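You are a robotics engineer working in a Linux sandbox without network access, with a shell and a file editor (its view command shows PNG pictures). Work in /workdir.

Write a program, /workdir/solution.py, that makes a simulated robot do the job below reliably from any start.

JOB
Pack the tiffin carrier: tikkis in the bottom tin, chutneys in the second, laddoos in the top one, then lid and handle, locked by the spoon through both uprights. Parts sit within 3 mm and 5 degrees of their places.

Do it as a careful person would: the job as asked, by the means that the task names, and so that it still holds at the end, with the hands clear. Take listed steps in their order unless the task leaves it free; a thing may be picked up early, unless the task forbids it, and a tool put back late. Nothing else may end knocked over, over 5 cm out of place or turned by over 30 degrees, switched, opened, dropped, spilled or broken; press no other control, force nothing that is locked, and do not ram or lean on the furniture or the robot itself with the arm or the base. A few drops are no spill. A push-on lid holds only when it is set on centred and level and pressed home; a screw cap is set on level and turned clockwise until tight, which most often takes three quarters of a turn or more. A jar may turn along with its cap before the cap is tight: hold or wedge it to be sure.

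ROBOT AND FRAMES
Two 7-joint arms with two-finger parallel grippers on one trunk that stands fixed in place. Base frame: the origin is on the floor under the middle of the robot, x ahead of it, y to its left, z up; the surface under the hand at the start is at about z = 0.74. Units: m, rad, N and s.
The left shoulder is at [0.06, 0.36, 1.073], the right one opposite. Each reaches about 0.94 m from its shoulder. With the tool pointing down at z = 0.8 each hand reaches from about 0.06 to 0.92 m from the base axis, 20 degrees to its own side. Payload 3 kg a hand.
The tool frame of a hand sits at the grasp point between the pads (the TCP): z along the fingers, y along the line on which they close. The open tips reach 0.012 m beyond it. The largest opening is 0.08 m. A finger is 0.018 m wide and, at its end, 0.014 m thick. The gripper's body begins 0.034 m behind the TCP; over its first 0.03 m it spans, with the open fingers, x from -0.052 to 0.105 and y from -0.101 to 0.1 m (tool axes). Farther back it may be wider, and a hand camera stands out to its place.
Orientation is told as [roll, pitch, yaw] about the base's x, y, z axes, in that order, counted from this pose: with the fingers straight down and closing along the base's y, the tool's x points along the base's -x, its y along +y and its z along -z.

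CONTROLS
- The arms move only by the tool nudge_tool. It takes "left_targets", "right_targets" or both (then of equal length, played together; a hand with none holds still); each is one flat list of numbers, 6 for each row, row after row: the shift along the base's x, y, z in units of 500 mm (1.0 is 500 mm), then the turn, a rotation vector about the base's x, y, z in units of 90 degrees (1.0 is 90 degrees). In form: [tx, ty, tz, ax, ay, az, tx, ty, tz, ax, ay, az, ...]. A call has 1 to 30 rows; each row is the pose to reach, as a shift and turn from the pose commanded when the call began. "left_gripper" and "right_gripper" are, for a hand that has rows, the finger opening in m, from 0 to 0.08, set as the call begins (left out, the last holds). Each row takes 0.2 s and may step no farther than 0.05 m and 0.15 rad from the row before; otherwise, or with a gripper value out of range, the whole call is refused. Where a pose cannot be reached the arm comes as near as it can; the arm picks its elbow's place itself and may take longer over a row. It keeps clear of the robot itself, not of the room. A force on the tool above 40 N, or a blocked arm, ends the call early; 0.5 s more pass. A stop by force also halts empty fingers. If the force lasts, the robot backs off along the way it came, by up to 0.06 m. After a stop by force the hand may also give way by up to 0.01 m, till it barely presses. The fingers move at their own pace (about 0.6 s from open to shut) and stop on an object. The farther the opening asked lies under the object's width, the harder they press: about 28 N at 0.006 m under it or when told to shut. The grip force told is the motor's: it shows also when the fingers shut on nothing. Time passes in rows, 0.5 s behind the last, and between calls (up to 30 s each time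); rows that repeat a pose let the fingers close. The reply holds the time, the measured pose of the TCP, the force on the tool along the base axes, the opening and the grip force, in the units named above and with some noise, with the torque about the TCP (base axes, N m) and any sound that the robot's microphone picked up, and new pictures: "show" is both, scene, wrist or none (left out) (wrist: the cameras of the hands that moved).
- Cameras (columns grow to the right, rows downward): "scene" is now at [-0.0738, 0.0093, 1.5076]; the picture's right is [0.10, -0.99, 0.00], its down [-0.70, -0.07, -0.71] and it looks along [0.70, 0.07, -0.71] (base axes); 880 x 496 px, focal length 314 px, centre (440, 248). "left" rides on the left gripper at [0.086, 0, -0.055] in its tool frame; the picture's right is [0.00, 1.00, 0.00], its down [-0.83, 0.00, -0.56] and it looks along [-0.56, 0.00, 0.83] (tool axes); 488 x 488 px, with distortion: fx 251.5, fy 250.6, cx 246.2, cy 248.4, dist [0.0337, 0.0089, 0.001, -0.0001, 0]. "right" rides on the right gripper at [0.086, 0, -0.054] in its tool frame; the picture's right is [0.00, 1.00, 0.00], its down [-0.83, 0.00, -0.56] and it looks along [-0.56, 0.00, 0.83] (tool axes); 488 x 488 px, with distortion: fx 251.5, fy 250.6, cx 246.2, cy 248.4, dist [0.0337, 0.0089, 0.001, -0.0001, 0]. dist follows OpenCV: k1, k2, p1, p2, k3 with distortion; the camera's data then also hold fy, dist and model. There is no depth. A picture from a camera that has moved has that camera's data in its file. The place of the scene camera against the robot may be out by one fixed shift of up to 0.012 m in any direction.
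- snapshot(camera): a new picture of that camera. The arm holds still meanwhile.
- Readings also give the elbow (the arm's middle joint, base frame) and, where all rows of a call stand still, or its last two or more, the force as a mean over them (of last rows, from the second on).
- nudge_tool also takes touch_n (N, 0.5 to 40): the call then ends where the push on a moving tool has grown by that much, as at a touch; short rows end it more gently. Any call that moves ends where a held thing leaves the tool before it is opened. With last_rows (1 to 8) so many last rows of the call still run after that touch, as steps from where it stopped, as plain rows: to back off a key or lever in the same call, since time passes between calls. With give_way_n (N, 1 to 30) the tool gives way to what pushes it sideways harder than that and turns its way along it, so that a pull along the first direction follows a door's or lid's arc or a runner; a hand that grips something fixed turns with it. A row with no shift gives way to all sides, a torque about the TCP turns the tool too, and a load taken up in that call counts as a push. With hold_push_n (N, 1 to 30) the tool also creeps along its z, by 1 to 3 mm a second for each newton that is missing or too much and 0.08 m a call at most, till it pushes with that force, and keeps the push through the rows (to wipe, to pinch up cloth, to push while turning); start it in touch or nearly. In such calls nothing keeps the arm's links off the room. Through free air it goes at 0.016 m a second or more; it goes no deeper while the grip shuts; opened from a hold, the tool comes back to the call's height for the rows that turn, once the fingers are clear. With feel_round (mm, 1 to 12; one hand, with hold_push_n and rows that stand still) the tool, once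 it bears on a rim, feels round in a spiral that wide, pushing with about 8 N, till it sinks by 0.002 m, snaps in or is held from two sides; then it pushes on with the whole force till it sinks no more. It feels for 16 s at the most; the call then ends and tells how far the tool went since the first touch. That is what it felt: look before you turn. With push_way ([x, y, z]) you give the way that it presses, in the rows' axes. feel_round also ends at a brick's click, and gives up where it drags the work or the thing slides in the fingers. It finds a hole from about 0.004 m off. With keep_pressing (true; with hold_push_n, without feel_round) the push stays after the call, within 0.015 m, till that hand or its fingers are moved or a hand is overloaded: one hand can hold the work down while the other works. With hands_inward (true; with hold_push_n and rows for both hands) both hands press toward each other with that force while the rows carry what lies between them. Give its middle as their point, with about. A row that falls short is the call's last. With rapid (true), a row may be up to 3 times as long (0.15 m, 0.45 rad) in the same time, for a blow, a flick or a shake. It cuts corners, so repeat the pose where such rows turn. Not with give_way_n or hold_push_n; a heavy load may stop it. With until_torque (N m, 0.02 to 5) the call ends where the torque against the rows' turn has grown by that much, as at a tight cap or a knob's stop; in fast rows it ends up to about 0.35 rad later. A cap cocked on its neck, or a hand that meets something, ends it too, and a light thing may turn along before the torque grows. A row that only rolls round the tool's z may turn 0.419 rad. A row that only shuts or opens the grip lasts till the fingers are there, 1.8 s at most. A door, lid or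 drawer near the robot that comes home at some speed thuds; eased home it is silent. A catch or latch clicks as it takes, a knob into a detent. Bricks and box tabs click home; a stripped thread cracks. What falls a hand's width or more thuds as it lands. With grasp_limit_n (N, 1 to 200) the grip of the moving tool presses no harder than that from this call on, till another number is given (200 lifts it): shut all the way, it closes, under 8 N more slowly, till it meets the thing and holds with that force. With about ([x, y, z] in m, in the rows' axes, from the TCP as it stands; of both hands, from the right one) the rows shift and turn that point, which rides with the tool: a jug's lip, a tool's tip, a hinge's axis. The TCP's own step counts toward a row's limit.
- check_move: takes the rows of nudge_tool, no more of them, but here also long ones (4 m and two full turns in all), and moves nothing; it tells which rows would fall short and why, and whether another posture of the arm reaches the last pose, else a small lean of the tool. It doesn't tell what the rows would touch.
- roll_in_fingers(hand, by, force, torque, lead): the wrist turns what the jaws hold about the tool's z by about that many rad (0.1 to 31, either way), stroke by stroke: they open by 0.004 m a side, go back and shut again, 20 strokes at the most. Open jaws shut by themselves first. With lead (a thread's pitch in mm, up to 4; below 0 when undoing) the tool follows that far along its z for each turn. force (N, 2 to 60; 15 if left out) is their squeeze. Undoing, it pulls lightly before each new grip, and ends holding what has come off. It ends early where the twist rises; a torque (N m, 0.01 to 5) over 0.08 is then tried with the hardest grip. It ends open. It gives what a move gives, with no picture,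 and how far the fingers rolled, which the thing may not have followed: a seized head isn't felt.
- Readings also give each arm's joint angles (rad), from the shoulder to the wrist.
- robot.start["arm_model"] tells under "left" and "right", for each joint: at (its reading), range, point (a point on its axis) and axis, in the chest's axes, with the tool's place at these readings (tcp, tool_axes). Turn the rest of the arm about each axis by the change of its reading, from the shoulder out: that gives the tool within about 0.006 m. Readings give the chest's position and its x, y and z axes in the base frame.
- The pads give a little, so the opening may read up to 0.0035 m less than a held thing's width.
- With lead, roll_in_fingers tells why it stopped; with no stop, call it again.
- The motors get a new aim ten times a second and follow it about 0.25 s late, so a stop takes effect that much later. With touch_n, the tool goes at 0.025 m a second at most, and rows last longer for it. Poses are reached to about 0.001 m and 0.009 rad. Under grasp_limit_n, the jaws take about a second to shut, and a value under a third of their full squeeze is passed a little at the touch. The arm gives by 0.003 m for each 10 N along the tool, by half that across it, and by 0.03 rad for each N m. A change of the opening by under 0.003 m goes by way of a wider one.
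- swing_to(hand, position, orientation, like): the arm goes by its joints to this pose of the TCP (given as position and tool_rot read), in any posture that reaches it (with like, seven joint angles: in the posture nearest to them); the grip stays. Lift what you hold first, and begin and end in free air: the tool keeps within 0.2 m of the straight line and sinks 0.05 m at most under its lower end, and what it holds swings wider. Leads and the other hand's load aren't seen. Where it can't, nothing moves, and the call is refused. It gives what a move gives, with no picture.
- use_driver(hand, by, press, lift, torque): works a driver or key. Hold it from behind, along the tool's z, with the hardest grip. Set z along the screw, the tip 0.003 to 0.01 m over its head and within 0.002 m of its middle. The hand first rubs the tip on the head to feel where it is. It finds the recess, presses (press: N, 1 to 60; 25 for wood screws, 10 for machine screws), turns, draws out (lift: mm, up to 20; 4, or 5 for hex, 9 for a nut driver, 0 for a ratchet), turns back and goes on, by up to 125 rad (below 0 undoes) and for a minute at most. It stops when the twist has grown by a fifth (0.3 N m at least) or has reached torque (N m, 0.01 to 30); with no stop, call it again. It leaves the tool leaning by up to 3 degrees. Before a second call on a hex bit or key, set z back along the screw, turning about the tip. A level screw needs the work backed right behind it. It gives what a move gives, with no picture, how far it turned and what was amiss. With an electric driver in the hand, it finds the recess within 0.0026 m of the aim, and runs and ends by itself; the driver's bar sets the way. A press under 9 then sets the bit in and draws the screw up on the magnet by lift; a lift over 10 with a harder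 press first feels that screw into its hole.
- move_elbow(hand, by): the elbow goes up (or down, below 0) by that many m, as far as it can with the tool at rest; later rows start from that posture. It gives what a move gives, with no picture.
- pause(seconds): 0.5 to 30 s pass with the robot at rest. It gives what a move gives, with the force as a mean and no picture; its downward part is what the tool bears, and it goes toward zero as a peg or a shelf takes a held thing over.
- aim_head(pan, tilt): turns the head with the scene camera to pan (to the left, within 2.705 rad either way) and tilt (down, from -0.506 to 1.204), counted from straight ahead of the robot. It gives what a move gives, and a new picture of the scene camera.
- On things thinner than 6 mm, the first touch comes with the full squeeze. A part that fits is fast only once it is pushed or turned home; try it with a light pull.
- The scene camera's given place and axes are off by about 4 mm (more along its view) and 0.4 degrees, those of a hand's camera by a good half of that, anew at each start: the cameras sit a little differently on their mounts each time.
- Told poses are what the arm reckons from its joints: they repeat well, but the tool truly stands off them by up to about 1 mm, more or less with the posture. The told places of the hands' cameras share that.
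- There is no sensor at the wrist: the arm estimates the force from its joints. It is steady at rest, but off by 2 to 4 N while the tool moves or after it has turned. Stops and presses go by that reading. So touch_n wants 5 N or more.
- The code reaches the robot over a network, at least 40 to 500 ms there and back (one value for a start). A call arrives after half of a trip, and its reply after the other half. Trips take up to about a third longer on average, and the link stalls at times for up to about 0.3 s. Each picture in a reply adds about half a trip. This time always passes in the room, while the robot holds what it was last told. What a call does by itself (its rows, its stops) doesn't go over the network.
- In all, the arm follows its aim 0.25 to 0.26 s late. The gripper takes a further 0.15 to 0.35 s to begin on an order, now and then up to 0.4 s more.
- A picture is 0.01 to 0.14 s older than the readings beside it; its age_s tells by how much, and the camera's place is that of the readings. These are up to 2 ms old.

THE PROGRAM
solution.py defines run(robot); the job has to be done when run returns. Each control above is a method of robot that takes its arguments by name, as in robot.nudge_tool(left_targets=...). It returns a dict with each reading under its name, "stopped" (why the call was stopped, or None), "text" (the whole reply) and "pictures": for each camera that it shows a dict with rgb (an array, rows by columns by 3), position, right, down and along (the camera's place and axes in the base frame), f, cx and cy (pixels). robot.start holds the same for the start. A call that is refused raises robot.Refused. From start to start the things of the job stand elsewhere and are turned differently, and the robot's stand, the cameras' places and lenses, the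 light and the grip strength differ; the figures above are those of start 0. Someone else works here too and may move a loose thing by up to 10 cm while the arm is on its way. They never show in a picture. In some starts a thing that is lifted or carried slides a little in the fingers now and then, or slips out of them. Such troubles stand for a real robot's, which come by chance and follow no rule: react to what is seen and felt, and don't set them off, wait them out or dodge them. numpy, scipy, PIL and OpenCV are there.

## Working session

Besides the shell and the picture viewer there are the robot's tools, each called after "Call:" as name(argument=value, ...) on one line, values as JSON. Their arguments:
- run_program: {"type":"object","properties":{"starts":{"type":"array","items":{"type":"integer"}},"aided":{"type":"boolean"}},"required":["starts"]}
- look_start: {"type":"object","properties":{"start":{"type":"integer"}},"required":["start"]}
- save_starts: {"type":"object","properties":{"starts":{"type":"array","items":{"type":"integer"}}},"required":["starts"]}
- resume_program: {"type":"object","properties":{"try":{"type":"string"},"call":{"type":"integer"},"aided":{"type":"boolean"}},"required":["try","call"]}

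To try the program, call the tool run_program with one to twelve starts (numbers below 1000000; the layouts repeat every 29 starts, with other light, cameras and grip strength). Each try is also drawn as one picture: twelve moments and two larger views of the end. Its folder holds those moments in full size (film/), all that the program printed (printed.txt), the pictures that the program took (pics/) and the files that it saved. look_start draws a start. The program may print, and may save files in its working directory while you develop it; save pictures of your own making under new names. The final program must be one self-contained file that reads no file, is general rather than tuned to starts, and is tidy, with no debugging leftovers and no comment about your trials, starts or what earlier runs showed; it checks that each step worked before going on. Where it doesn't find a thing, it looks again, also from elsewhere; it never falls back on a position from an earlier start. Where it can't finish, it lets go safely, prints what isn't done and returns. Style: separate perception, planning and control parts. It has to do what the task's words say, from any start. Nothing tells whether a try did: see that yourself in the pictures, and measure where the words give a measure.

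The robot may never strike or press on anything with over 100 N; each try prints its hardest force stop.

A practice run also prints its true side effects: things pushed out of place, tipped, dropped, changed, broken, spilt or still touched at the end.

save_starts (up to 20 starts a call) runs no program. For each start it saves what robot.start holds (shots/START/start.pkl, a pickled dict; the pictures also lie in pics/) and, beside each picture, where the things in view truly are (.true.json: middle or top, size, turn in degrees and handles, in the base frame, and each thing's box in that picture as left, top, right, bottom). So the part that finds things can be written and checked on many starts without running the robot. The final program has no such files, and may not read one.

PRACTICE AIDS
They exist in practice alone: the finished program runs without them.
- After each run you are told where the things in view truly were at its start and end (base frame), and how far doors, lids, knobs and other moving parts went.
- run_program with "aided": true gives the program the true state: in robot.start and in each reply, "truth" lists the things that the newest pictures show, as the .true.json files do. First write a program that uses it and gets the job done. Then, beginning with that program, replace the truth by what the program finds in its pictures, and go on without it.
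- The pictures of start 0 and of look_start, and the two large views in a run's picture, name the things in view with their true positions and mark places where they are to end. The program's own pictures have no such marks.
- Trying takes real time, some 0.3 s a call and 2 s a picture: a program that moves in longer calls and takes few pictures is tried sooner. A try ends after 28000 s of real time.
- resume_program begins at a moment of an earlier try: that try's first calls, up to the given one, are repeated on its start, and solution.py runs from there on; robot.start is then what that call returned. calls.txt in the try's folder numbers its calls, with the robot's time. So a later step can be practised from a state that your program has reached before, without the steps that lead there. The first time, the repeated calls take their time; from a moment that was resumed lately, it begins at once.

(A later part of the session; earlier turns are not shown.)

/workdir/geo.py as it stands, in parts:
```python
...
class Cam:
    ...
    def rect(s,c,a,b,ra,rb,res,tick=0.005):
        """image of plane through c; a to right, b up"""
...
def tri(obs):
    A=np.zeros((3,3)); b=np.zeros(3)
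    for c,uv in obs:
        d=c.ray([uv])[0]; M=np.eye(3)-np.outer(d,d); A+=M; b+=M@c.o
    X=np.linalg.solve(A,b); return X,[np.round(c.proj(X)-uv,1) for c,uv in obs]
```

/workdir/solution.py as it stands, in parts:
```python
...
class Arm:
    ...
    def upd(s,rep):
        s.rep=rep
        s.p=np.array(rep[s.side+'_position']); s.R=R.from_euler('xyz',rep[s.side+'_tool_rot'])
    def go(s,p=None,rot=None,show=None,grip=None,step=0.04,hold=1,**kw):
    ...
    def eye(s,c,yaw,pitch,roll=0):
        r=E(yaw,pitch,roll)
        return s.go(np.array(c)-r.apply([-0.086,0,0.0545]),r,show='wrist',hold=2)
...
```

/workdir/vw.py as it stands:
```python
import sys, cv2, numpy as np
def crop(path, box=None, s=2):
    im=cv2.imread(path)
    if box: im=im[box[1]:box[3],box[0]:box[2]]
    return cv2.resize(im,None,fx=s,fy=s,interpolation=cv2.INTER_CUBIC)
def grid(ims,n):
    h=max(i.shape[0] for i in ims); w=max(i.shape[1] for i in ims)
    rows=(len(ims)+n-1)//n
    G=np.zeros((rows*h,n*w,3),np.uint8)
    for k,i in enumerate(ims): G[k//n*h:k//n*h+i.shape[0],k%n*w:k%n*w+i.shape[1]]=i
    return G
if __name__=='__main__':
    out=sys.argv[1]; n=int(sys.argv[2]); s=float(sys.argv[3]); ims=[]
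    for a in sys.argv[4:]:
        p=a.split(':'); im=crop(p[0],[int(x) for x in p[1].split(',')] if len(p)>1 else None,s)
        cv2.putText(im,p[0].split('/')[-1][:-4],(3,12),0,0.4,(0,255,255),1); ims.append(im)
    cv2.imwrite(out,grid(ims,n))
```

```bash
mkdir -p /workdir/src; cd /workdir; cat > src/00_head.py <<'E'
"""Packs a three-tin tiffin carrier with two arms.

The file has four parts: perception (pictures to poses), planning (poses to
reachable, collision-free hand poses), control (hand poses to robot calls) and
the job itself, which runs the steps in order and checks each of them.
Poses are 4x4 matrices in the base frame; units are m, rad and N.
"""
import itertools

import cv2
import numpy as np
from scipy.optimize import least_squares
from scipy.spatial import cKDTree
from scipy.spatial.transform import Rotation

# ============================================================================
# Geometry
# ============================================================================

X, Y, Z = np.eye(3)
DEG = np.pi / 180
TOOL_DOWN = np.diag([-1.0, 1.0, -1.0])


def norm(v):
    return np.linalg.norm(v, axis=-1)


def unit(v):
    v = np.asarray(v, float)
    return v / np.maximum(norm(v), 1e-12)[..., None]


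def turn(vector):
    """Rotation matrix of a rotation vector."""
    return Rotation.from_rotvec(vector).as_matrix()


def turn_vector(matrix):
    return Rotation.from_matrix(matrix).as_rotvec()


def turn_onto(a, b):
    """The smallest rotation that takes direction a to direction b."""
    axis = np.cross(a, b)
    if norm(axis) < 1e-9:
        return np.eye(3) if a @ b > 0 else turn(np.pi * unit(np.cross(a, X + 0.1 * Y)))
    return turn(unit(axis) * np.arctan2(norm(axis), a @ b))


def heading(angle):
    return np.stack([np.cos(angle), np.sin(angle), np.zeros_like(angle)], -1)


def bearing(v):
    return np.arctan2(v[1], v[0])


def wrap(angle, period=2 * np.pi):
    return (angle + period / 2) % period - period / 2


def make_pose(position=(0, 0, 0), rotation=None):
    pose = np.eye(4)
    pose[:3, 3] = position
    if rotation is not None:
        pose[:3, :3] = rotation
    return pose


def level_pose(position, yaw=0.0):
    return make_pose(position, turn(yaw * Z))


def inverse(pose):
    return make_pose(-pose[:3, :3].T @ pose[:3, 3], pose[:3, :3].T)


def apply(pose, points):
    return np.asarray(points, float) @ pose[:3, :3].T + pose[:3, 3]


def shifted(pose, shift):
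    return make_pose(pose[:3, 3] + shift, pose[:3, :3])


def stepped(pose, step):
    """The pose shifted by step[:3] and turned about its own origin by step[3:]."""
    return make_pose(pose[:3, 3] + step[:3], turn(step[3:]) @ pose[:3, :3])


def step_between(a, b):
    return np.r_[b[:3, 3] - a[:3, 3], turn_vector(b[:3, :3] @ a[:3, :3].T)]


def tilt_of(pose):
    return np.arccos(np.clip(pose[2, 2], -1, 1))


def flat_distance(a, b):
    return norm(a[:2, 3] - b[:2, 3])

E
cat > src/20_camera.py <<'E'

# ============================================================================
# Perception: cameras
# ============================================================================

HAND_SILHOUETTE = [  # boxes in the tool frame: x, y beyond the finger's face, z
    ((-0.010, 0.010), (-0.001, 0.016), (-0.007, 0.013)),
    ((-0.011, 0.011), (0.006, 0.023), (-0.020, -0.005)),
    ((-0.012, 0.012), (0.004, 0.028), (-0.036, -0.018)),
]


class View:
    """One picture with its camera, and the edge maps made from it."""

    def __init__(self, picture, tool=None, opening=0.08):
        self.rgb = np.ascontiguousarray(picture["rgb"], dtype=np.uint8)
        self.size = np.array(self.rgb.shape[1::-1])
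        axes = np.array([picture["right"], picture["down"], picture["along"]], float).T
        self.told = make_pose(picture["position"], Rotation.from_matrix(axes).as_matrix())
        self.focal = np.array([picture["f"], picture.get("fy", picture["f"])], float)
        self.centre = np.array([picture["cx"], picture["cy"]], float)
        self.dist = np.array(picture.get("dist", np.zeros(5)), float)
        self.tool, self.opening = tool, opening
        self.blockers = []
        self.correct(np.zeros(6))
        red, green, blue = np.moveaxis(self.rgb.astype(np.float32), 2, 0)
        opponent = np.dstack([(red + green + blue) / 3, 0.6 * (red - blue),
                              0.7 * (green - (red + blue) / 2)])
        smooth = cv2.GaussianBlur(opponent, (0, 0), 0.6)
        self.gx = cv2.Scharr(smooth, cv2.CV_32F, 1, 0) / 32
        self.gy = cv2.Scharr(smooth, cv2.CV_32F, 0, 1) / 32
        self.noise = max(0.5, float(np.percentile(norm(self.gx), 40)))
        self._edge_maps = {}

    def correct(self, mount_error):
        """Sets the camera's true place from the told one and its mount's error."""
        self.pose = self.told @ stepped(np.eye(4), mount_error)
        self.eye = self.pose[:3, 3]
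        self._free = None

    def project(self, points):
        """Pixels of base-frame points; those behind the camera fall outside the picture."""
        local = (points - self.eye) @ self.pose[:3, :3]
        depth = np.maximum(local[..., 2], 1e-4)
        x, y = np.clip(local[..., 0] / depth, -4, 4), np.clip(local[..., 1] / depth, -4, 4)
        k1, k2, p1, p2, k3 = self.dist
        r2 = x * x + y * y
        gain = 1 + r2 * (k1 + r2 * (k2 + r2 * k3))
        bent = np.stack([x * gain + 2 * p1 * x * y + p2 * (r2 + 2 * x * x),
                         y * gain + p1 * (r2 + 2 * y * y) + 2 * p2 * x * y], -1)
        return bent * self.focal + self.centre

    def camera_rays(self, pixels):
        bent = (np.asarray(pixels, float).reshape(-1, 1, 2) - self.centre) / self.focal
        flat = cv2.undistortPoints(bent, np.eye(3), self.dist).reshape(-1, 2)
        return unit(np.c_[flat, np.ones(len(flat))])

    def rays(self, pixels):
        return self.camera_rays(pixels) @ self.pose[:3, :3].T

    def on_level(self, pixels, z):
        """Where the pixels' rays meet the level plane at height z."""
        rays = self.rays(pixels)
        return self.eye + rays * ((z - self.eye[2]) / np.minimum(rays[:, 2], -1e-3))[:, None]

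    def sample(self, image, pixels):
        pixels = np.asarray(pixels, np.float32)
        flat = pixels.reshape(-1, 2)
        rows = np.pad(flat, ((0, 1024 - len(flat) % 1024), (0, 0))).reshape(-1, 1024, 2)
        values = cv2.remap(image, rows, None, cv2.INTER_LINEAR)
        values = values.reshape((-1,) + image.shape[2:])[:len(flat)]
        return values.reshape(pixels.shape[:-1] + image.shape[2:])

    @property
    def free(self):
        """Mask of the pixels that the camera's own hand does not cover."""
        if self._free is None:
            self._free = np.zeros(self.rgb.shape[:2], np.uint8)
            self._free[3:-3, 3:-3] = 255
            if self.tool is not None:
                boxes = [(xs, side * (np.array(ys) + self.opening / 2), zs)
                         for xs, ys, zs in HAND_SILHOUETTE for side in (-1, 1)]
                boxes.append(((-0.02, 0.023), (-0.06, 0.06), (-0.05, -0.0325)))
                for box in boxes:
                    corners = self.project(apply(self.tool, list(itertools.product(*box))))
                    cv2.fillConvexPoly(self._free, cv2.convexHull(corners.astype(np.int32)), 0)
        return self._free

    def shows(self, points, blockers=()):
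        """Which points lie in the picture, hidden by neither a hand nor a blocker."""
        seen = self.sample(self.free, self.project(points)) > 250
        for blocker in [*self.blockers, *blockers]:
            seen &= ~blocker.hides(self.eye, points)
        return seen

    def thin_edges(self):
        """Per pixel: the strength (0 to 1) of an edge through it, and its normal's angle."""
        if "thin" not in self._edge_maps:
            xx, yy, xy = (cv2.GaussianBlur((a * b).sum(2), (0, 0), 0.5) for a, b in
                          ((self.gx, self.gx), (self.gy, self.gy), (self.gx, self.gy)))
            angle = 0.5 * np.arctan2(2 * xy, xx - yy)
            size = np.sqrt((self.gx ** 2 + self.gy ** 2).sum(2))
            pixels = np.dstack(np.meshgrid(*map(np.arange, self.size)))
            across = np.dstack([np.cos(angle), np.sin(angle)])
            crest = ((size >= self.sample(size, pixels + across))
                     & (size >= self.sample(size, pixels - across)) & (self.free > 0))
            strength = np.clip((size - 2.5 * self.noise) / 5.0, 0, 1) * crest
            self._edge_maps["thin"] = strength.astype(np.float32), angle
        return self._edge_maps["thin"]

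    def edge_field(self, blur):
        """Edge directions as doubled-angle vectors, spread by blur pixels."""
        if blur not in self._edge_maps:
            strength, angle = self.thin_edges()
            field = np.dstack([strength * np.cos(2 * angle), strength * np.sin(2 * angle)])
            field = cv2.GaussianBlur(field, (0, 0), blur) * (2.5 * blur)
            self._edge_maps[blur] = field / np.maximum(1, norm(field) ** 0.5)[..., None]
        return self._edge_maps[blur]

    def normals(self, points, tangents):
        """Pixels of edge points, and the edge's normals in the picture."""
        pixels = self.project(points)
        along = unit(self.project(points + 1e-4 * tangents) - pixels)
        return pixels, np.stack([along[..., 1], -along[..., 0]], -1)

    def find_edges(self, pixels, normals, signs, reach):
        """Searches along the normals. Gives each edge's offset and a weight, 0 if none."""
        offsets = np.arange(-reach - 0.5, reach + 0.51, 0.5)
        spots = pixels[:, None] + offsets[:, None] * normals[:, None]
        along = np.stack([-normals[:, 1], normals[:, 0]], -1)[:, None]
        gx, gy = ((self.sample(g, spots + along) + self.sample(g, spots - along)) / 2
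                  for g in (self.gx, self.gy))
        nx, ny = normals.T[:, :, None, None]
        across = gx * nx + gy * ny
        size = norm(across)
        before, here, after = size[:, :-2], size[:, 1:-1], size[:, 2:]
        fits = (size > 1.8 * norm(gy * nx - gx * ny)) & (across[..., 0] * signs[:, None] >= 0)
        crest = (here >= before) & (here > after) & fits[:, 1:-1]
        merit = np.sqrt(np.clip(here - 2 * self.noise, 0, 25)) * crest
        best = np.argmax(merit * np.exp(-0.7 * (offsets[1:-1] / reach) ** 2), 1)
        before, here, after, crest = (a[np.arange(len(best)), best]
                                      for a in (before, here, after, crest))
        fine = 0.25 * (before - after) / np.minimum(before - 2 * here + after, -1e-6)
        weight = np.clip((here - 2 * self.noise) / 3.0, 0, 1) * crest
        return offsets[1:-1][best] + np.clip(fine, -0.5, 0.5), weight


# ============================================================================
# Perception: fitting edge models
# ============================================================================
# A set of edges is an array with a row per point: position, tangent and sign.
# With sign 1 the picture is brighter to the left of the tangent, with -1 to
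# its right; 0 leaves it open.

def line_edges(a, b, spacing=0.002, sign=0):
    a, b = np.array(a, float), np.array(b, float)
    count = max(1, round(norm(b - a) / spacing))
    points = a + np.outer((np.arange(count) + 0.5) / count, b - a)
    return np.c_[points, np.tile(unit(b - a), (count, 1)), np.full(count, sign)]


def chain_edges(corners, spacing=0.002, sign=0):
    return np.vstack([line_edges(a, b, spacing, sign) for a, b in zip(corners, corners[1:])])


def ring_edges(radius, z, count=120, sign=0):
    angles = np.arange(count) * 2 * np.pi / count
    return np.c_[radius * heading(angles) + z * Z, heading(angles + np.pi / 2),
                 np.full(count, sign)]


def moved_edges(pose, edges):
    return np.c_[apply(pose, edges[:, :3]), edges[:, 3:6] @ pose[:3, :3].T, edges[:, 6]]


def visible_edges(model, pose, view, blockers=()):
    """The model's edges that the view can show, in the base frame."""
    edges = moved_edges(pose, model(apply(inverse(pose), view.eye)))
    return edges[view.shows(edges[:, :3], blockers)]


def match_edges(view, edges, origin, reach):
    """Each edge point's offset in pixels, its weight, and its change per step of pose."""
    points = edges[:, :3]
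    pixels, normals = view.normals(points, edges[:, 3:6])
    offsets, weights = view.find_edges(pixels, normals, edges[:, 6], reach)
    moved = view.project(points + 1e-5 * np.eye(3)[:, None]) - pixels
    slopes = (moved * normals).sum(-1).T / 1e-5
    return offsets, weights, np.c_[slopes, np.cross(points - origin, slopes)]


def robust_step(offsets, weights, slopes, scale, away, stiffness):
    """The step that best explains the offsets, held back by a prior; also its information."""
    step = np.zeros(slopes.shape[1])
    for _ in range(6):
        trust = weights / (1 + ((offsets - slopes @ step) / scale) ** 2) ** 2
        information = slopes.T @ (slopes * trust[:, None]) + stiffness
        step = np.linalg.solve(information, slopes.T @ (trust * offsets) - stiffness @ away)
    return step, information


class Fit:
    """A fitted pose, the share of its visible edges that were found, and how many there were."""

    def __init__(self, pose, support=0.0, count=0, spread=np.ones(6)):
        self.pose, self.support, self.count, self.spread = pose, support, count, spread


def fit_edges(model, pose, views, spread, reaches=(5, 3, 2, 1.5), blockers=(), prior=None):
    """Refines a pose. The spread (3 shifts, 3 turns) is how far it may be from the prior."""
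    prior = pose if prior is None else prior
    stiffness = np.diag(1 / np.asarray(spread, float) ** 2)
    for reach in reaches:
        shown = [(view, visible_edges(model, pose, view, blockers)) for view in views]
        found = [match_edges(view, edges, pose[:3, 3], reach)
                 for view, edges in shown if len(edges)]
        if not found:
            return Fit(pose)
        offsets, weights, slopes = (np.concatenate(part) for part in zip(*found))
        step, information = robust_step(offsets, weights, slopes, 0.6 * reach,
                                        step_between(prior, pose), stiffness)
        pose = stepped(pose, step)
    support = np.mean(weights * np.exp(-0.5 * ((offsets - slopes @ step) / 0.8) ** 2))
    return Fit(pose, support, len(offsets), np.sqrt(np.diag(np.linalg.inv(information))))


def rank_poses(model, poses, views, blur=1.5, blockers=(), most=120):
    """Sorts poses, all near the first, by how well the model's edges lie on the pictures'."""
    poses = np.asarray(poses)
    scores = np.zeros(len(poses))
    for view in views:
        edges = model(apply(inverse(poses[0]), view.eye))
        for blocker in blockers:
            edges = edges[~blocker.hides(view.eye, apply(poses[0], edges[:, :3]))]
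        edges = edges[::max(1, len(edges) // most)]
        rotations = poses[:, :3, :3].transpose(0, 2, 1)
        pixels, normals = view.normals(edges[:, :3] @ rotations + poses[:, None, :3, 3],
                                       edges[:, 3:6] @ rotations)
        field = view.sample(view.edge_field(blur), pixels)
        nx, ny = normals[..., 0], normals[..., 1]
        scores += (field[..., 0] * (nx * nx - ny * ny) + field[..., 1] * 2 * nx * ny).sum(1)
    return poses[np.argsort(-scores)]


def pose_grid(pose, **spans):
    """The pose and a grid round it; spans are (half width, step) for x, y, z, rx, ry, rz."""
    ticks = []
    for name in ("x", "y", "z", "rx", "ry", "rz"):
        half, step = spans.get(name, (0, 1))
        ticks.append(np.arange(-round(half / step), round(half / step) + 1) * step)
    steps = np.vstack([np.zeros(6), list(itertools.product(*ticks))])
    moves = np.tile(np.eye(4), (len(steps), 1, 1))
    moves[:, :3, :3], moves[:, :3, 3] = turn(steps[:, 3:]), steps[:, :3]
    return pose @ moves


def distinct(poses, count, apart, lever=0.07):
    """The first few poses that differ from one another."""
    kept = []
    for pose in poses[:400]:
        if all(norm(pose[:3, 3] - k[:3, 3]) + lever * np.abs(pose[:3, :3] - k[:3, :3]).max()
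               > apart for k in kept):
            kept.append(pose)
        if len(kept) == count:
            break
    return kept


# ============================================================================
# Perception: calibrating a hand camera's mount
# ============================================================================

MOUNT_SPREAD = np.array([0.003, 0.003, 0.004, 0.004, 0.004, 0.004])


def pad_edges(opening):
    """Outline of the two black finger pads as the hand's camera sees it, in the tool frame."""
    edges = []
    for side in (-1, 1):
        for a, b in [((0.00875, 0.001, 0.0102), (0.00875, 0.008, 0.0102)),
                     ((0.00875, 0.00955, 0.009), (0.00875, 0.00955, -0.004)),
                     ((0.007, 0.0084, -0.005), (-0.004, 0.0084, -0.005)),
                     ((-0.00875, 0.007, -0.00495), (-0.00875, 0.001, -0.0047))]:
            ends = [(x, side * (y + opening / 2), z) for x, y, z in (a, b)]
            edges.append(line_edges(*ends, spacing=0.0007, sign=side))
    return np.vstack(edges)


def find_pads(view):
    """The pads' outline in a picture: its points, and the pixels and normals they appear at."""
    edges = moved_edges(view.tool, pad_edges(view.opening))
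    points, signs = edges[:, :3], edges[:, 6]
    shifts = pose_grid(view.pose, x=(0.009, 0.0007), y=(0.009, 0.0007),
                       z=(0.013, 0.0015))[:, :3, 3] - view.eye
    normals = view.normals(points, edges[:, 3:6])[1]
    grey = cv2.GaussianBlur(view.rgb.mean(2, dtype=np.float32), (0, 0), 1.0)
    pixels = view.project(points + shifts[:, None])
    light, dark = (view.sample(grey, pixels + k * signs[:, None] * normals) for k in (2, -2))
    shift = shifts[np.minimum(np.log((light + 10) / (dark + 10)), 0.6).sum(1).argmax()]
    for reach in (4, 2, 1.5):
        offsets, weights, slopes = match_edges(view, moved_edges(make_pose(shift), edges),
                                               view.eye, reach)
        pixels = view.project(points + shift) + offsets[:, None] * normals
        shift = shift + robust_step(offsets, weights, slopes[:, :3], reach,
                                    np.zeros(3), np.eye(3))[0]
    return points[weights > 0.5], pixels[weights > 0.5], normals[weights > 0.5]


def epipolar_errors(a, b, rays_a, rays_b):
    """How far, in pixels, matched rays of two views are from meeting."""
    rays_a, rays_b = rays_a @ a.pose[:3, :3].T, rays_b @ b.pose[:3, :3].T
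    plane_a, plane_b = np.cross(rays_a, b.eye - a.eye), np.cross(rays_b, b.eye - a.eye)
    return a.focal[0] * (plane_a * rays_b).sum(1) / np.hypot(norm(plane_a), norm(plane_b))


def match_features(views):
    """Pairs of views with the camera rays of the spots that both show."""
    sift = cv2.SIFT_create(nfeatures=900, contrastThreshold=0.015)
    described = []
    for view in views:
        spots, codes = sift.detectAndCompute(cv2.cvtColor(view.rgb, cv2.COLOR_RGB2GRAY),
                                             cv2.erode(view.free, np.ones((13, 13))))
        if len(spots) > 10:
            described.append((view, view.camera_rays([s.pt for s in spots] - np.array(0.25)), codes))
    pairs = []
    for (a, rays_a, codes_a), (b, rays_b, codes_b) in itertools.combinations(described, 2):
        matches = [(m.queryIdx, m.trainIdx) for m, n in
                   cv2.BFMatcher().knnMatch(codes_a, codes_b, k=2) if m.distance < 0.75 * n.distance]
        if len(matches) >= 8 and norm(a.eye - b.eye) > 0.03:
            first, second = np.array(matches).T
            good = np.abs(epipolar_errors(a, b, rays_a[first], rays_b[second])) < 3
            pairs.append((a, b, rays_a[first[good]], rays_b[second[good]]))
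    return pairs


def calibrate_mount(views):
    """The error of one hand camera's mount, from its own finger pads and the room's features."""
    pads = [(view, *find_pads(view)) for view in views[:4]]
    pairs = match_features(views)

    def errors(mount_error):
        for view in views:
            view.correct(mount_error)
        return np.concatenate(
            [((view.project(points) - pixels) * normals).sum(1) * 0.5
             for view, points, pixels, normals in pads]
            + [epipolar_errors(*pair) for pair in pairs]
            + [np.repeat(mount_error / MOUNT_SPREAD, 25) * 0.1])

    mount_error = least_squares(errors, np.zeros(6), loss="soft_l1", x_scale=1e-3).x
    mount_error = least_squares(errors, mount_error, loss="cauchy", f_scale=0.35, x_scale=1e-3).x
    errors(mount_error)
    return mount_error

E
cat > build.sh <<'E'
#!/bin/sh
cd /workdir; cat src/*.py > lib.py; python3 -c "import lib" && if [ -n "$1" ]; then cat lib.py "$@" > solution.py; fi
E
chmod +x build.sh; ./build.sh
cat > dev.py <<'E'
from lib import *
import lib, json, glob, pickle, os, time
from vw import grid
np.set_printoptions(precision=4,suppress=True,linewidth=160)
def pic(path):
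    j=json.load(open(path[:-4]+'.json')); j['rgb']=cv2.imread(path)[...,::-1]; return j
def startd(s): return pickle.load(open(f'shots/{s}/start.pkl','rb'))
def tool_of(d,c): return make_pose(d[c+'_position'],Rotation.from_euler('xyz',d[c+'_tool_rot']).as_matrix()@TOOL_DOWN)
def oldview(name,opening=0.0799,cal=True):
    if not name.endswith('.png'):
        r,n=name.split('/'); name=glob.glob(f'runs/{r}_*/pics/{n}*.png')[0]
    side=name[:-4].split('_')[-1]; d=startd(1)
    mount=inverse(tool_of(d,side))@View(d['pictures'][side]).told
    v=View(pic(name),None,opening); v.tool=v.told@inverse(mount); v.side=side
    if cal: v.correct(pickle.load(open('delta1.pkl','rb'))[side])
    return v
def draw(v,edges_list,s=2,box=None,pad=15):
    im=cv2.resize(v.rgb[...,::-1],None,fx=s,fy=s,interpolation=cv2.INTER_CUBIC); allp=[]
    for k,e in enumerate(edges_list):
        if len(e)==0: continue
        uv=v.project(e[:,:3]); allp.append(uv)
        for u in uv: cv2.circle(im,tuple(np.round(((u+0.5)*s-0.5)*4).astype(int)),3,[(0,0,255),(0,255,0),(255,0,255),(255,255,0),(0,255,255)][k%5],-1,cv2.LINE_AA,2)
    if box=='auto' and allp:
        p=np.vstack(allp); lo=np.clip(p.min(0)-pad,0,v.size-10); hi=np.clip(p.max(0)+pad,10,v.size); box=[*lo,*hi]
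    if box is not None and box!='auto':
        b=(np.array(box)*s).astype(int); im=im[b[1]:b[3],b[0]:b[2]]
    return np.ascontiguousarray(im)
E
python3 - <<'E'
from dev import *
out={}
for side in ['left','right']:
    ps=sorted(glob.glob(f'runs/004_start1/pics/*{side}.png')+glob.glob(f'runs/005_start1/pics/0[0-3]*{side}.png'))
    vs=[oldview(p,cal=False) for p in ps]
    for sub in (vs[:1],vs[:3],vs[::2],vs[1::2],vs):
        t=time.time(); out[side]=calibrate_mount(sub); print(side,len(sub),out[side]*1e3,'tcp in cam',apply(inverse(sub[0].pose),sub[0].tool[:3,3])*1e3,round(time.time()-t,1))
pickle.dump(out,open('delta1.pkl','wb'))
for n,w in [('005/037',.0799),('005/052',.0302),('005/072',.0299),('005/056',.0029),('005/095_l',.0029)]:
    v=oldview(n,w); p,px,nn=find_pads(v); r=((v.project(p)-px)*nn).sum(1); s=np.abs(nn[:,0])>0.7; y=apply(inverse(v.tool),p)[:,1]
    print(n,len(p),[(r*np.sign(nn[:,0]))[s&(y*k>0)].mean().round(2) for k in (-1,1)],r.std())
v=oldview('005/052',.0302); im=draw(v,[moved_edges(v.tool,pad_edges(.0302))]); im[cv2.resize(v.free,None,fx=2,fy=2)==0,0]=160
cv2.imwrite('v/a.png',im[560:])
E
```

```text
left 1 [0.6211 0.6261 2.5306 0.3578 1.9028 3.0983] tcp in cam [-0.0227 40.1935 91.1117] 0.8
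left 3 [-0.0887  0.5602  2.5552 -0.398   7.25    0.4191] tcp in cam [ 0.0922 40.1903 91.1205] 1.5
left 8 [ 0.0422  0.4452  2.5961 -1.4242  7.2261  3.6791] tcp in cam [ 0.095  40.2107 91.1205] 2.7
left 7 [ 0.1168  0.5319  2.5673 -0.5402  6.0172  2.4147] tcp in cam [ 0.0794 40.2051 91.113 ] 3.6
left 15 [ 0.0808  0.4607  2.605  -1.4788  6.8428  3.867 ] tcp in cam [ 0.0989 40.1902 91.1135] 5.1
right 1 [-0.774  -0.307  -1.4182  0.7463 -0.1681  1.9824] tcp in cam [ 0.2187 40.2005 93.8829] 1.0
right 3 [-1.1194 -0.365  -1.4751  0.5749  2.3724  1.4398] tcp in cam [ 0.3036 40.2422 93.9477] 3.0
right 13 [-1.3733 -0.2819 -1.4773  1.3287  4.4046  0.6445] tcp in cam [ 0.3347 40.2302 93.921 ] 5.0
right 13 [-1.0023 -0.1907 -1.5209  2.381   1.5395  1.682 ] tcp in cam [ 0.2744 40.2377 93.9206] 4.3
right 26 [-1.1599 -0.2479 -1.4868  1.6088  2.8813  1.5346] tcp in cam [ 0.3001 40.2222 93.9181] 8.2
005/037 103 [np.float64(0.05), np.float64(0.01)] 0.35293597234733204
005/052 107 [np.float64(-0.42), np.float64(0.87)] 0.5893403002460974
005/072 108 [np.float64(-0.12), np.float64(0.56)] 0.4700344199279952
005/056 87 [np.float64(-0.31), np.float64(0.89)] 0.558848947751241
005/095_l 108 [np.float64(-0.43), np.float64(0.91)] 0.5963130243763316
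```

View /workdir/v/a.png

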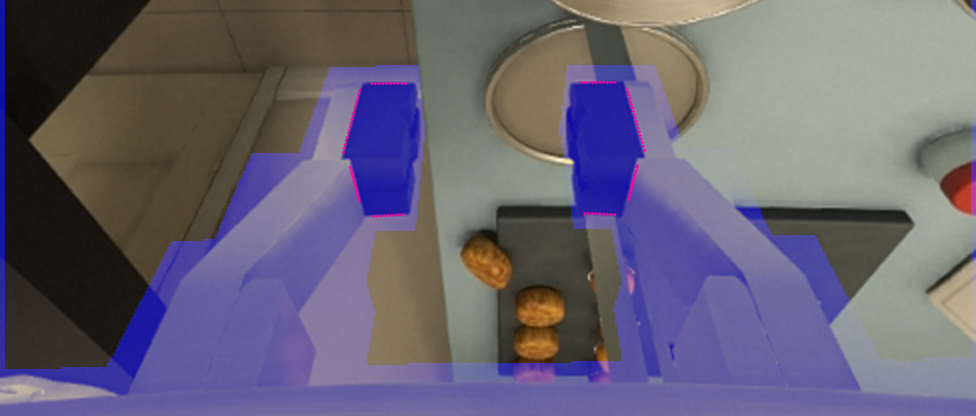

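```bash
cd /workdir; sed -i 's/0.00955/0.0093/g; s/0\.0084/0.00815/g' src/20_camera.py; ./build.sh; python3 - <<'E'
from dev import *
out={}
for side in ['left','right']:
    ps=sorted(glob.glob(f'runs/004_start1/pics/*{side}.png')+glob.glob(f'runs/005_start1/pics/0[0-3]*{side}.png'))
    out[side]=calibrate_mount([oldview(p,cal=False) for p in ps]); print(out[side]*1e3)
pickle.dump(out,open('delta1.pkl','wb'))
E
python3 - <<'E'
from geo import *
a=np.radians(-86); u=np.array([np.cos(a),np.sin(a),0]); w=np.array([-u[1],u[0],0]); c=np.array([0.627,0.173,0.74])
ims=[Cam('005/'+n).rect(c+u*0.0705,w,[0,0,1],(-0.012,0.012),(0.146,0.172),0.00007,0.002) for n in ['024','025','026','029','030']]
ims=[cv2.convertScaleAbs(i,alpha=2,beta=-100) for i in ims]
a=np.radians(91); u=np.array([np.cos(a),np.sin(a),0]); w=np.array([-u[1],u[0],0]); c=np.array([0.759,-0.168,0.766])
im2=[Cam(n).rect(c,u,w,(-0.125,0.12),(-0.085,0.025),0.00029,0.01) for n in ['004/003','004/009','005/002','004/011']]
cv2.imwrite('v/a.png',grid([grid(ims,5),grid(im2[:2],2),grid(im2[2:],2)],1))
E
```

```text
[ 0.0861  0.5737  2.9893 -1.8414  6.8633  3.8442]
[-1.1543 -0.0703 -1.082   1.7686  2.9149  1.5701]
```

View /workdir/v/a.png

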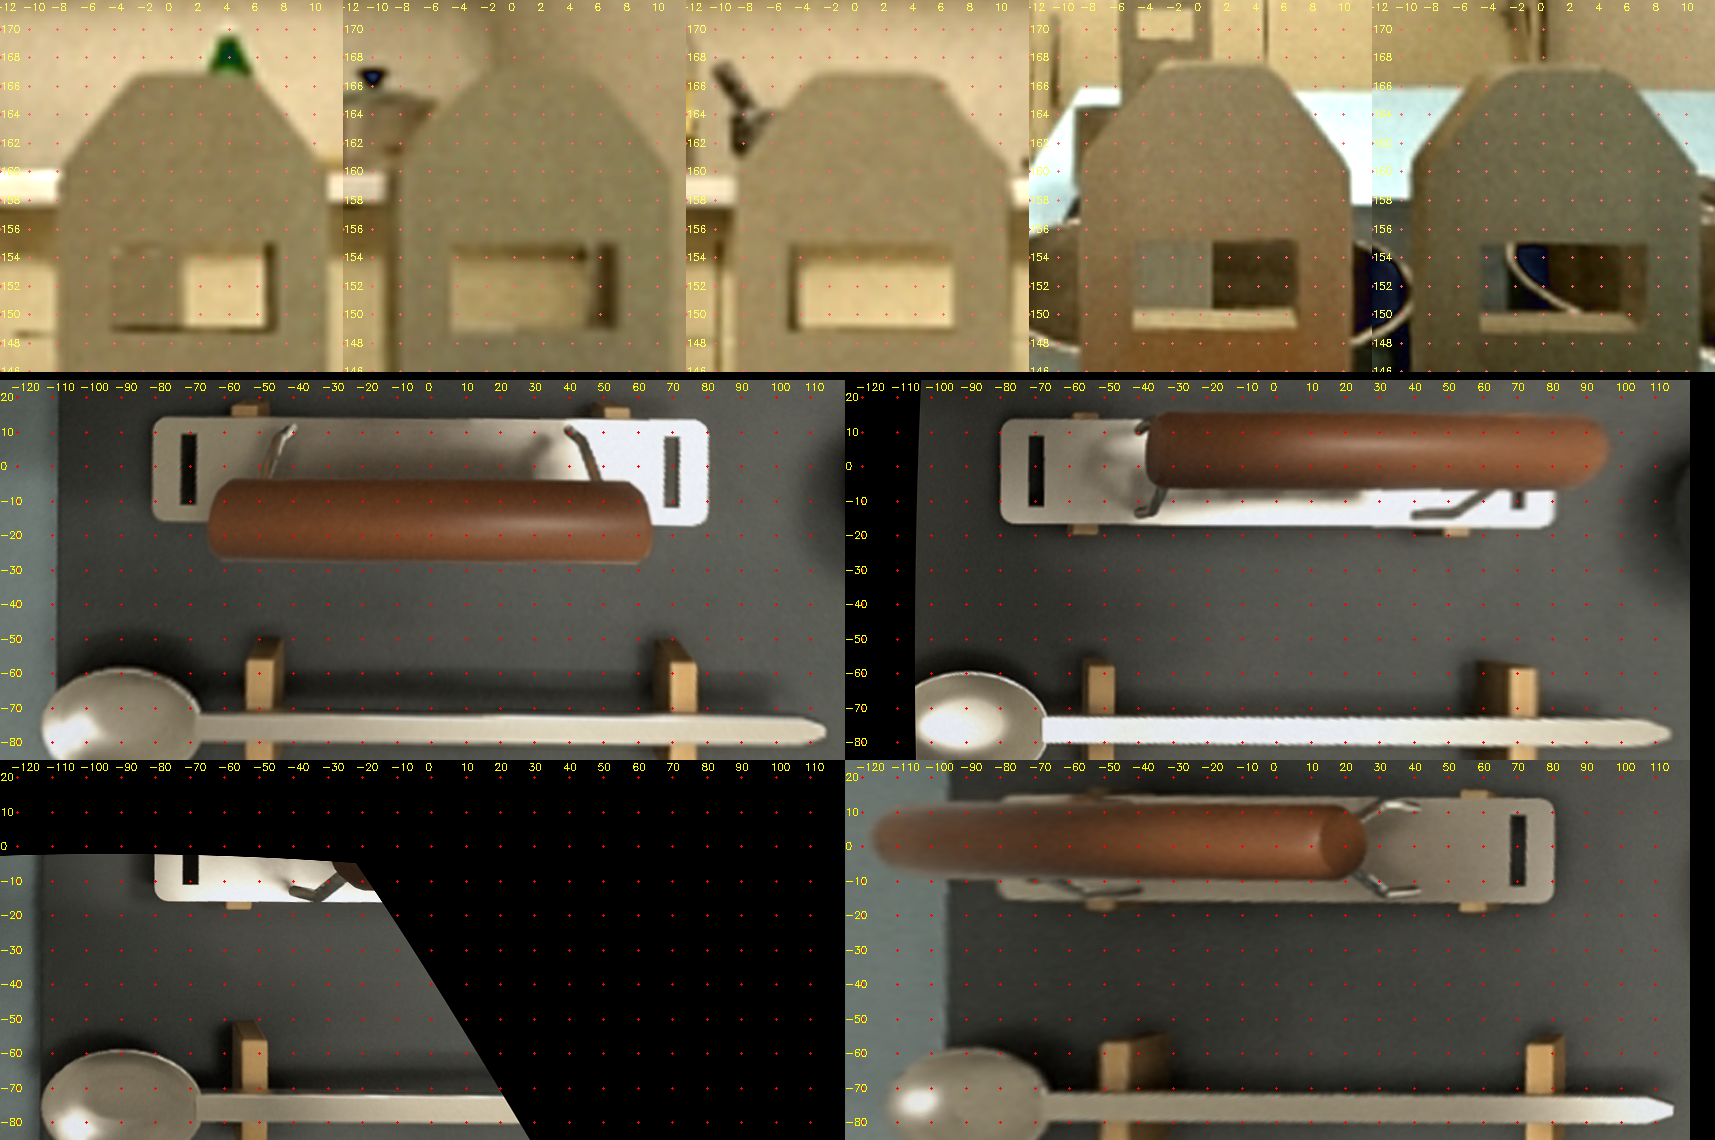

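```bash
cd /workdir; cat > m2.py <<'E'
from geo import *
ims=[]
ims.append(Cam('005/059').rect([0.535+0.065,0.27,1.11-0.036],[1,0,0],[0,0,1],(-0.075,-0.04),(-0.005,0.052),0.00013,0.005))
ims.append(Cam('005/059').rect([0.535+0.065,0.27,1.11-0.036],[1,0,0],[0,0,1],(0.04,0.075),(-0.005,0.052),0.00013,0.005))
a=np.radians(91); u=np.array([np.cos(a),np.sin(a),0]); w=np.array([-u[1],u[0],0]); c=np.array([0.759,-0.168,0.764])
ims.append(Cam('005/012').rect(c-0.045*u,w,[0,0,1],(-0.02,0.02),(-0.005,0.052),0.00013,0.005))
ims.append(Cam('005/012').rect([0.678,-0.238,0.752],[0.85,0.527,0],[0,0,1],(-0.025,0.025),(-0.005,0.052),0.00013,0.005))
ims.append(Cam('005/007').rect(c-0.072*w,u,[0,0,1],(-0.115,-0.035),(-0.015,0.052),0.000155,0.005)[:439])
r1=np.hstack([i[:430] for i in ims])
ims=[Cam('005/072').rect([0.853,0.55,0.77],[1,0,0],[0,1,0],(-0.07,0.07),(-0.07,0.07),0.00022,None),
Cam('004/027').rect([0.626,0.357,0.756],[1,0,0],[0,1,0],(-0.06,0.08),(-0.07,0.07),0.00022,None),
Cam('005/093').rect([0.627,0.173,0.746],[1,0,0],[0,1,0],(-0.075,0.075),(-0.075,0.075),0.000236,None)]
r2=np.hstack([i[:630] for i in ims])
cv2.imwrite('v/a.png',grid([r1,r2],1)[np.r_[0:430,630:1260]])
E
python3 m2.py
```

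```text
(no output)
```

View /workdir/v/a.png

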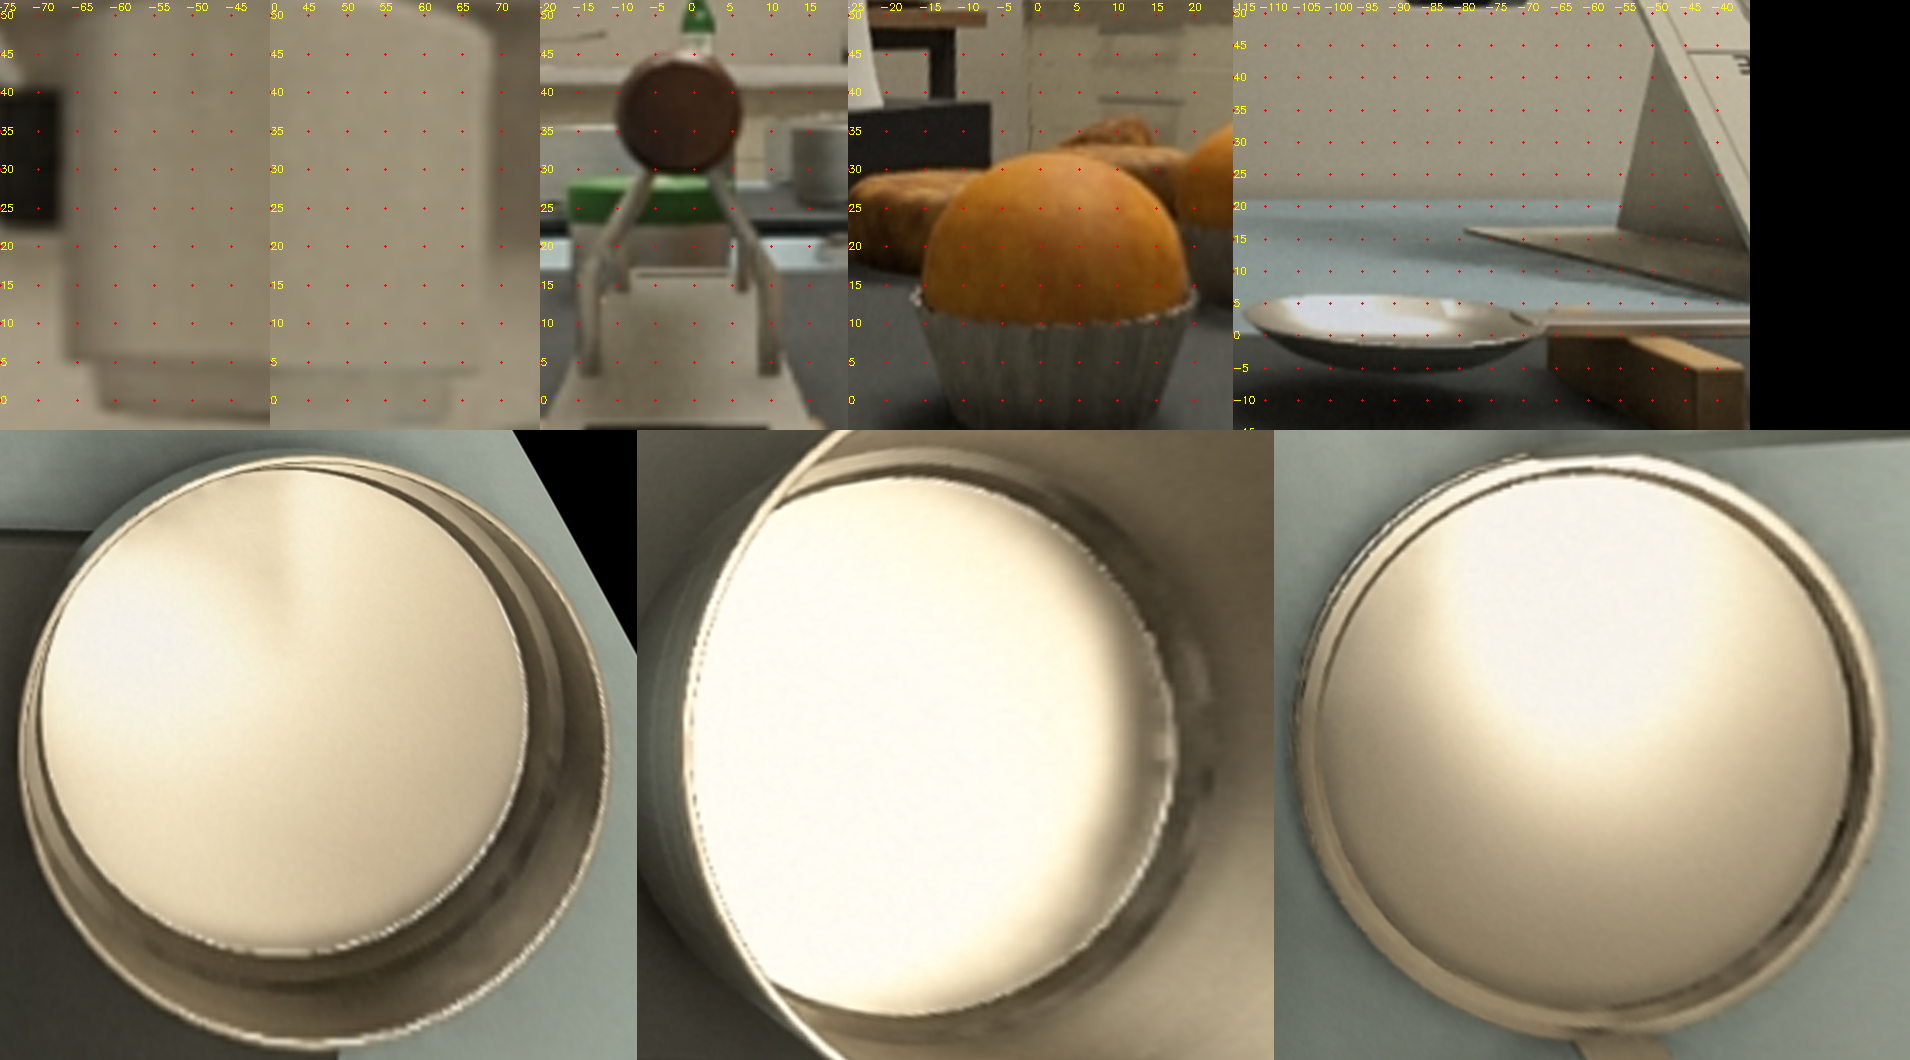

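```bash
cd /workdir; cat > m3.py <<'E'
from dev import *
L=[oldview(n) for n in ['004/000_l','004/014','004/015','004/017','004/019','004/021','004/027','004/028','004/031']]+[oldview('005/'+n,0.03) for n in ['052','072','092','093']]
Rv=[oldview('005/'+n) for n in ['024','025','026','029','030','033']]
def scan(pose,views,rs,zs,vis):
    A=np.zeros((2,len(zs),len(rs)))
    for i,z in enumerate(zs):
        for j,r in enumerate(rs):
            acc=[]
            for v in views:
                e=ring_edges(r,z,90); eye=apply(inverse(pose),v.eye); e=e[vis(e[:,:3],eye)]; e=moved_edges(pose,e)
                if not len(e): continue
                px,n=v.normals(e[:,:3],e[:,3:6]); ok=v.sample(v.free,px)>250
                g=(v.sample(v.gx,px)[:,0]*n[:,0]+v.sample(v.gy,px)[:,0]*n[:,1])[ok]; acc.append(np.sign(g)*np.sqrt(abs(g)))
            g=np.concatenate(acc) if acc else np.zeros(1); A[:,i,j]=np.abs(g).mean(),g.mean()
    ims=[]
    for a in (A[0]/A[0].max(),0.5+0.5*A[1]/abs(A[1]).max()):
        k=10; im=cv2.applyColorMap(cv2.resize((a[::-1]*255).astype(np.uint8),None,fx=k,fy=k,interpolation=cv2.INTER_CUBIC),cv2.COLORMAP_TURBO)
        for j,r in enumerate(rs):
            if j%4==0: cv2.putText(im,f'{r*1e3:.0f}',(j*k-3,10),0,0.35,(255,255,255))
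            for i,z in enumerate(zs[::-1]):
                if j%4==0 and i%4==0: cv2.circle(im,(j*k+5,i*k+5),1,(0,0,0),-1); cv2.putText(im,f'{z*1e3:.0f}',(0,i*k+9),0,0.35,(255,255,255))
        ims.append(im)
    return ims
def inside(H):
    def f(P,eye):
        t=(H-P[:,2])/(eye[2]-P[:,2]); return norm((P+(eye-P)*t[:,None])[:,:2])<0.062
    return f
al=lambda P,e: np.ones(len(P),bool)
sp=[0.01,0.01,0.01,1e-4,1e-4,1e-4]
rim=lambda H:(lambda eye: np.vstack([ring_edges(0.066,H,sign=1),ring_edges(0.064,H,sign=-1)]))
TV=L[:8]+[L[9],oldview('005/054',.03)]
f=fit_edges(rim(0.048),level_pose([.626,.357,.752]),TV,sp); print(f.pose[:3,3],f.support)
ims=scan(f.pose,TV,np.arange(.062,.0681,.00025),np.arange(.045,.0511,.00025),al)
ims+=scan(f.pose,TV,np.arange(.054,.0661,.0005),np.arange(-.002,.0121,.0005),inside(.048))
LV=[L[8],L[10],oldview('005/074',.03),L[0]]
f=fit_edges(rim(0.018),level_pose([.853,.55,.752]),LV,sp); print(f.pose[:3,3],f.support)
ims+=scan(f.pose,LV,np.arange(.054,.0661,.0005),np.arange(-.002,.0121,.0005),inside(.018))
FV=L[:8]+L[11:]
f=fit_edges(lambda e:ring_edges(0.0695,0.006),level_pose([.627,.173,.74]),FV,[.01,.01,1e-5,1e-4,1e-4,1e-4]); print(f.pose[:3,3],f.support)
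ims+=scan(f.pose,FV,np.arange(.06,.0731,.0005),np.arange(-.002,.0121,.0005),lambda P,e:(unit(P*[1,1,0])*unit(e-P)).sum(1)>0.1)
ims+=scan(f.pose,FV,np.arange(.06,.0731,.0005),np.arange(-.002,.0121,.0005),lambda P,e:(unit(P*[1,1,0])*unit(e-P)).sum(1)<-0.1)
cv2.imwrite('v/a.png',grid(ims,6))
E
time python3 m3.py
```

```text
[0.6259 0.3572 0.7515] 0.5867479740110313
[0.8525 0.5502 0.7518] 0.5537987683323908
[0.6276 0.1739 0.74  ] 0.7236742672769002
real	0m20.030s
user	0m18.460s
sys	0m0.287s
```

View /workdir/v/a.png

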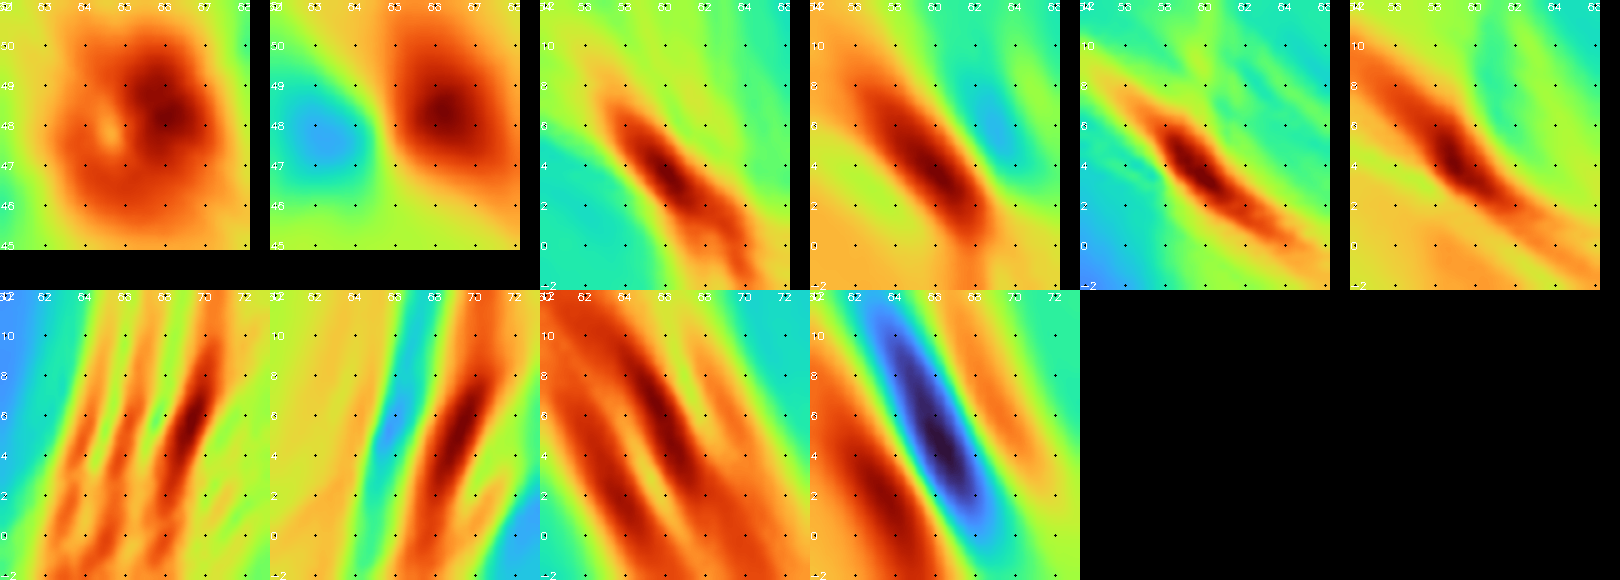

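```bash
cd /workdir; cat > m4.py <<'E'
from geo import *
ims=[Cam('005/049').rect([0.6,0.27,1.03],[1,0,0],[0,0,1],(-0.12,0.12),(-0.02,0.16),0.00035,0.02),
Cam('005/046').rect([0.6,0.27,1.03],[-1,0,0],[0,0,1],(-0.07,0.17),(-0.02,0.16),0.00035,0.02),
Cam('005/046').rect([0.6,0.175,1.03],[-1,0,0],[0,0,1],(-0.045,0.045),(-0.02,0.16),0.00035,0.01),
Cam('005/051').rect([0.6,0.175,1.03],[1,0,0],[0,0,1],(-0.045,0.045),(-0.02,0.16),0.00035,0.01)]
r1=np.hstack(ims)
a,b,c=Cam('004/024'),Cam('004/015'),Cam('004/017')
# card plane from matched features
sift=cv2.SIFT_create(contrastThreshold=0.01); b=Cam('004/025_l'); c=Cam('005/037'); P=[]
for p,q in [(a,b),(a,c),(b,Cam('005/039')),(c,Cam('005/039'))]:
    k1,d1=sift.detectAndCompute(p.bgr,None); k2,d2=sift.detectAndCompute(q.bgr,None)
    for m,n in cv2.BFMatcher().knnMatch(d1,d2,k=2):
        if m.distance<0.7*n.distance:
            X,e=tri([(p,np.array(k1[m.queryIdx].pt)-.25),(q,np.array(k2[m.trainIdx].pt)-.25)])
            if np.abs(e).max()<0.4 and 0.9<X[0]<1.15 and .75<X[2]<1: P.append(X)
P=np.array(P)
for _ in range(8):
    m=P.mean(0); n=np.linalg.svd(P-m)[2][2]; d=np.abs((P-m)@n); P=P[d<max(0.001,2.5*np.median(d))]
n*=np.sign(n[2]); rt=np.cross([0,0,1],n); rt/=np.linalg.norm(rt); up=np.cross(n,rt); o=m+up*(0.74-m[2])/up[2]; print(len(P),n,rt,up,o,np.degrees(np.arcsin(n[2])))
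i1=a.rect(o,rt,up,(-0.2,0.17),(-0.01,0.29),0.00045,0.02)
i2=c.rect(o,rt,up,(0.03,0.15),(0.0,0.085),0.000128,0.005)
pickle.dump((o,rt,up),open('card1.pkl','wb'))
cv2.imwrite('v/a.png',grid([r1,np.hstack([i1[:660],i2[:660]])],1)[np.r_[0:515,660:1320]])
E
python3 m4.py
```

```text
402 [-0.866   0.0371  0.4987] [-0.0428 -0.9991  0.    ] [ 0.4982 -0.0213  0.8668] [0.9617 0.1601 0.74  ] 29.91186880708604
```

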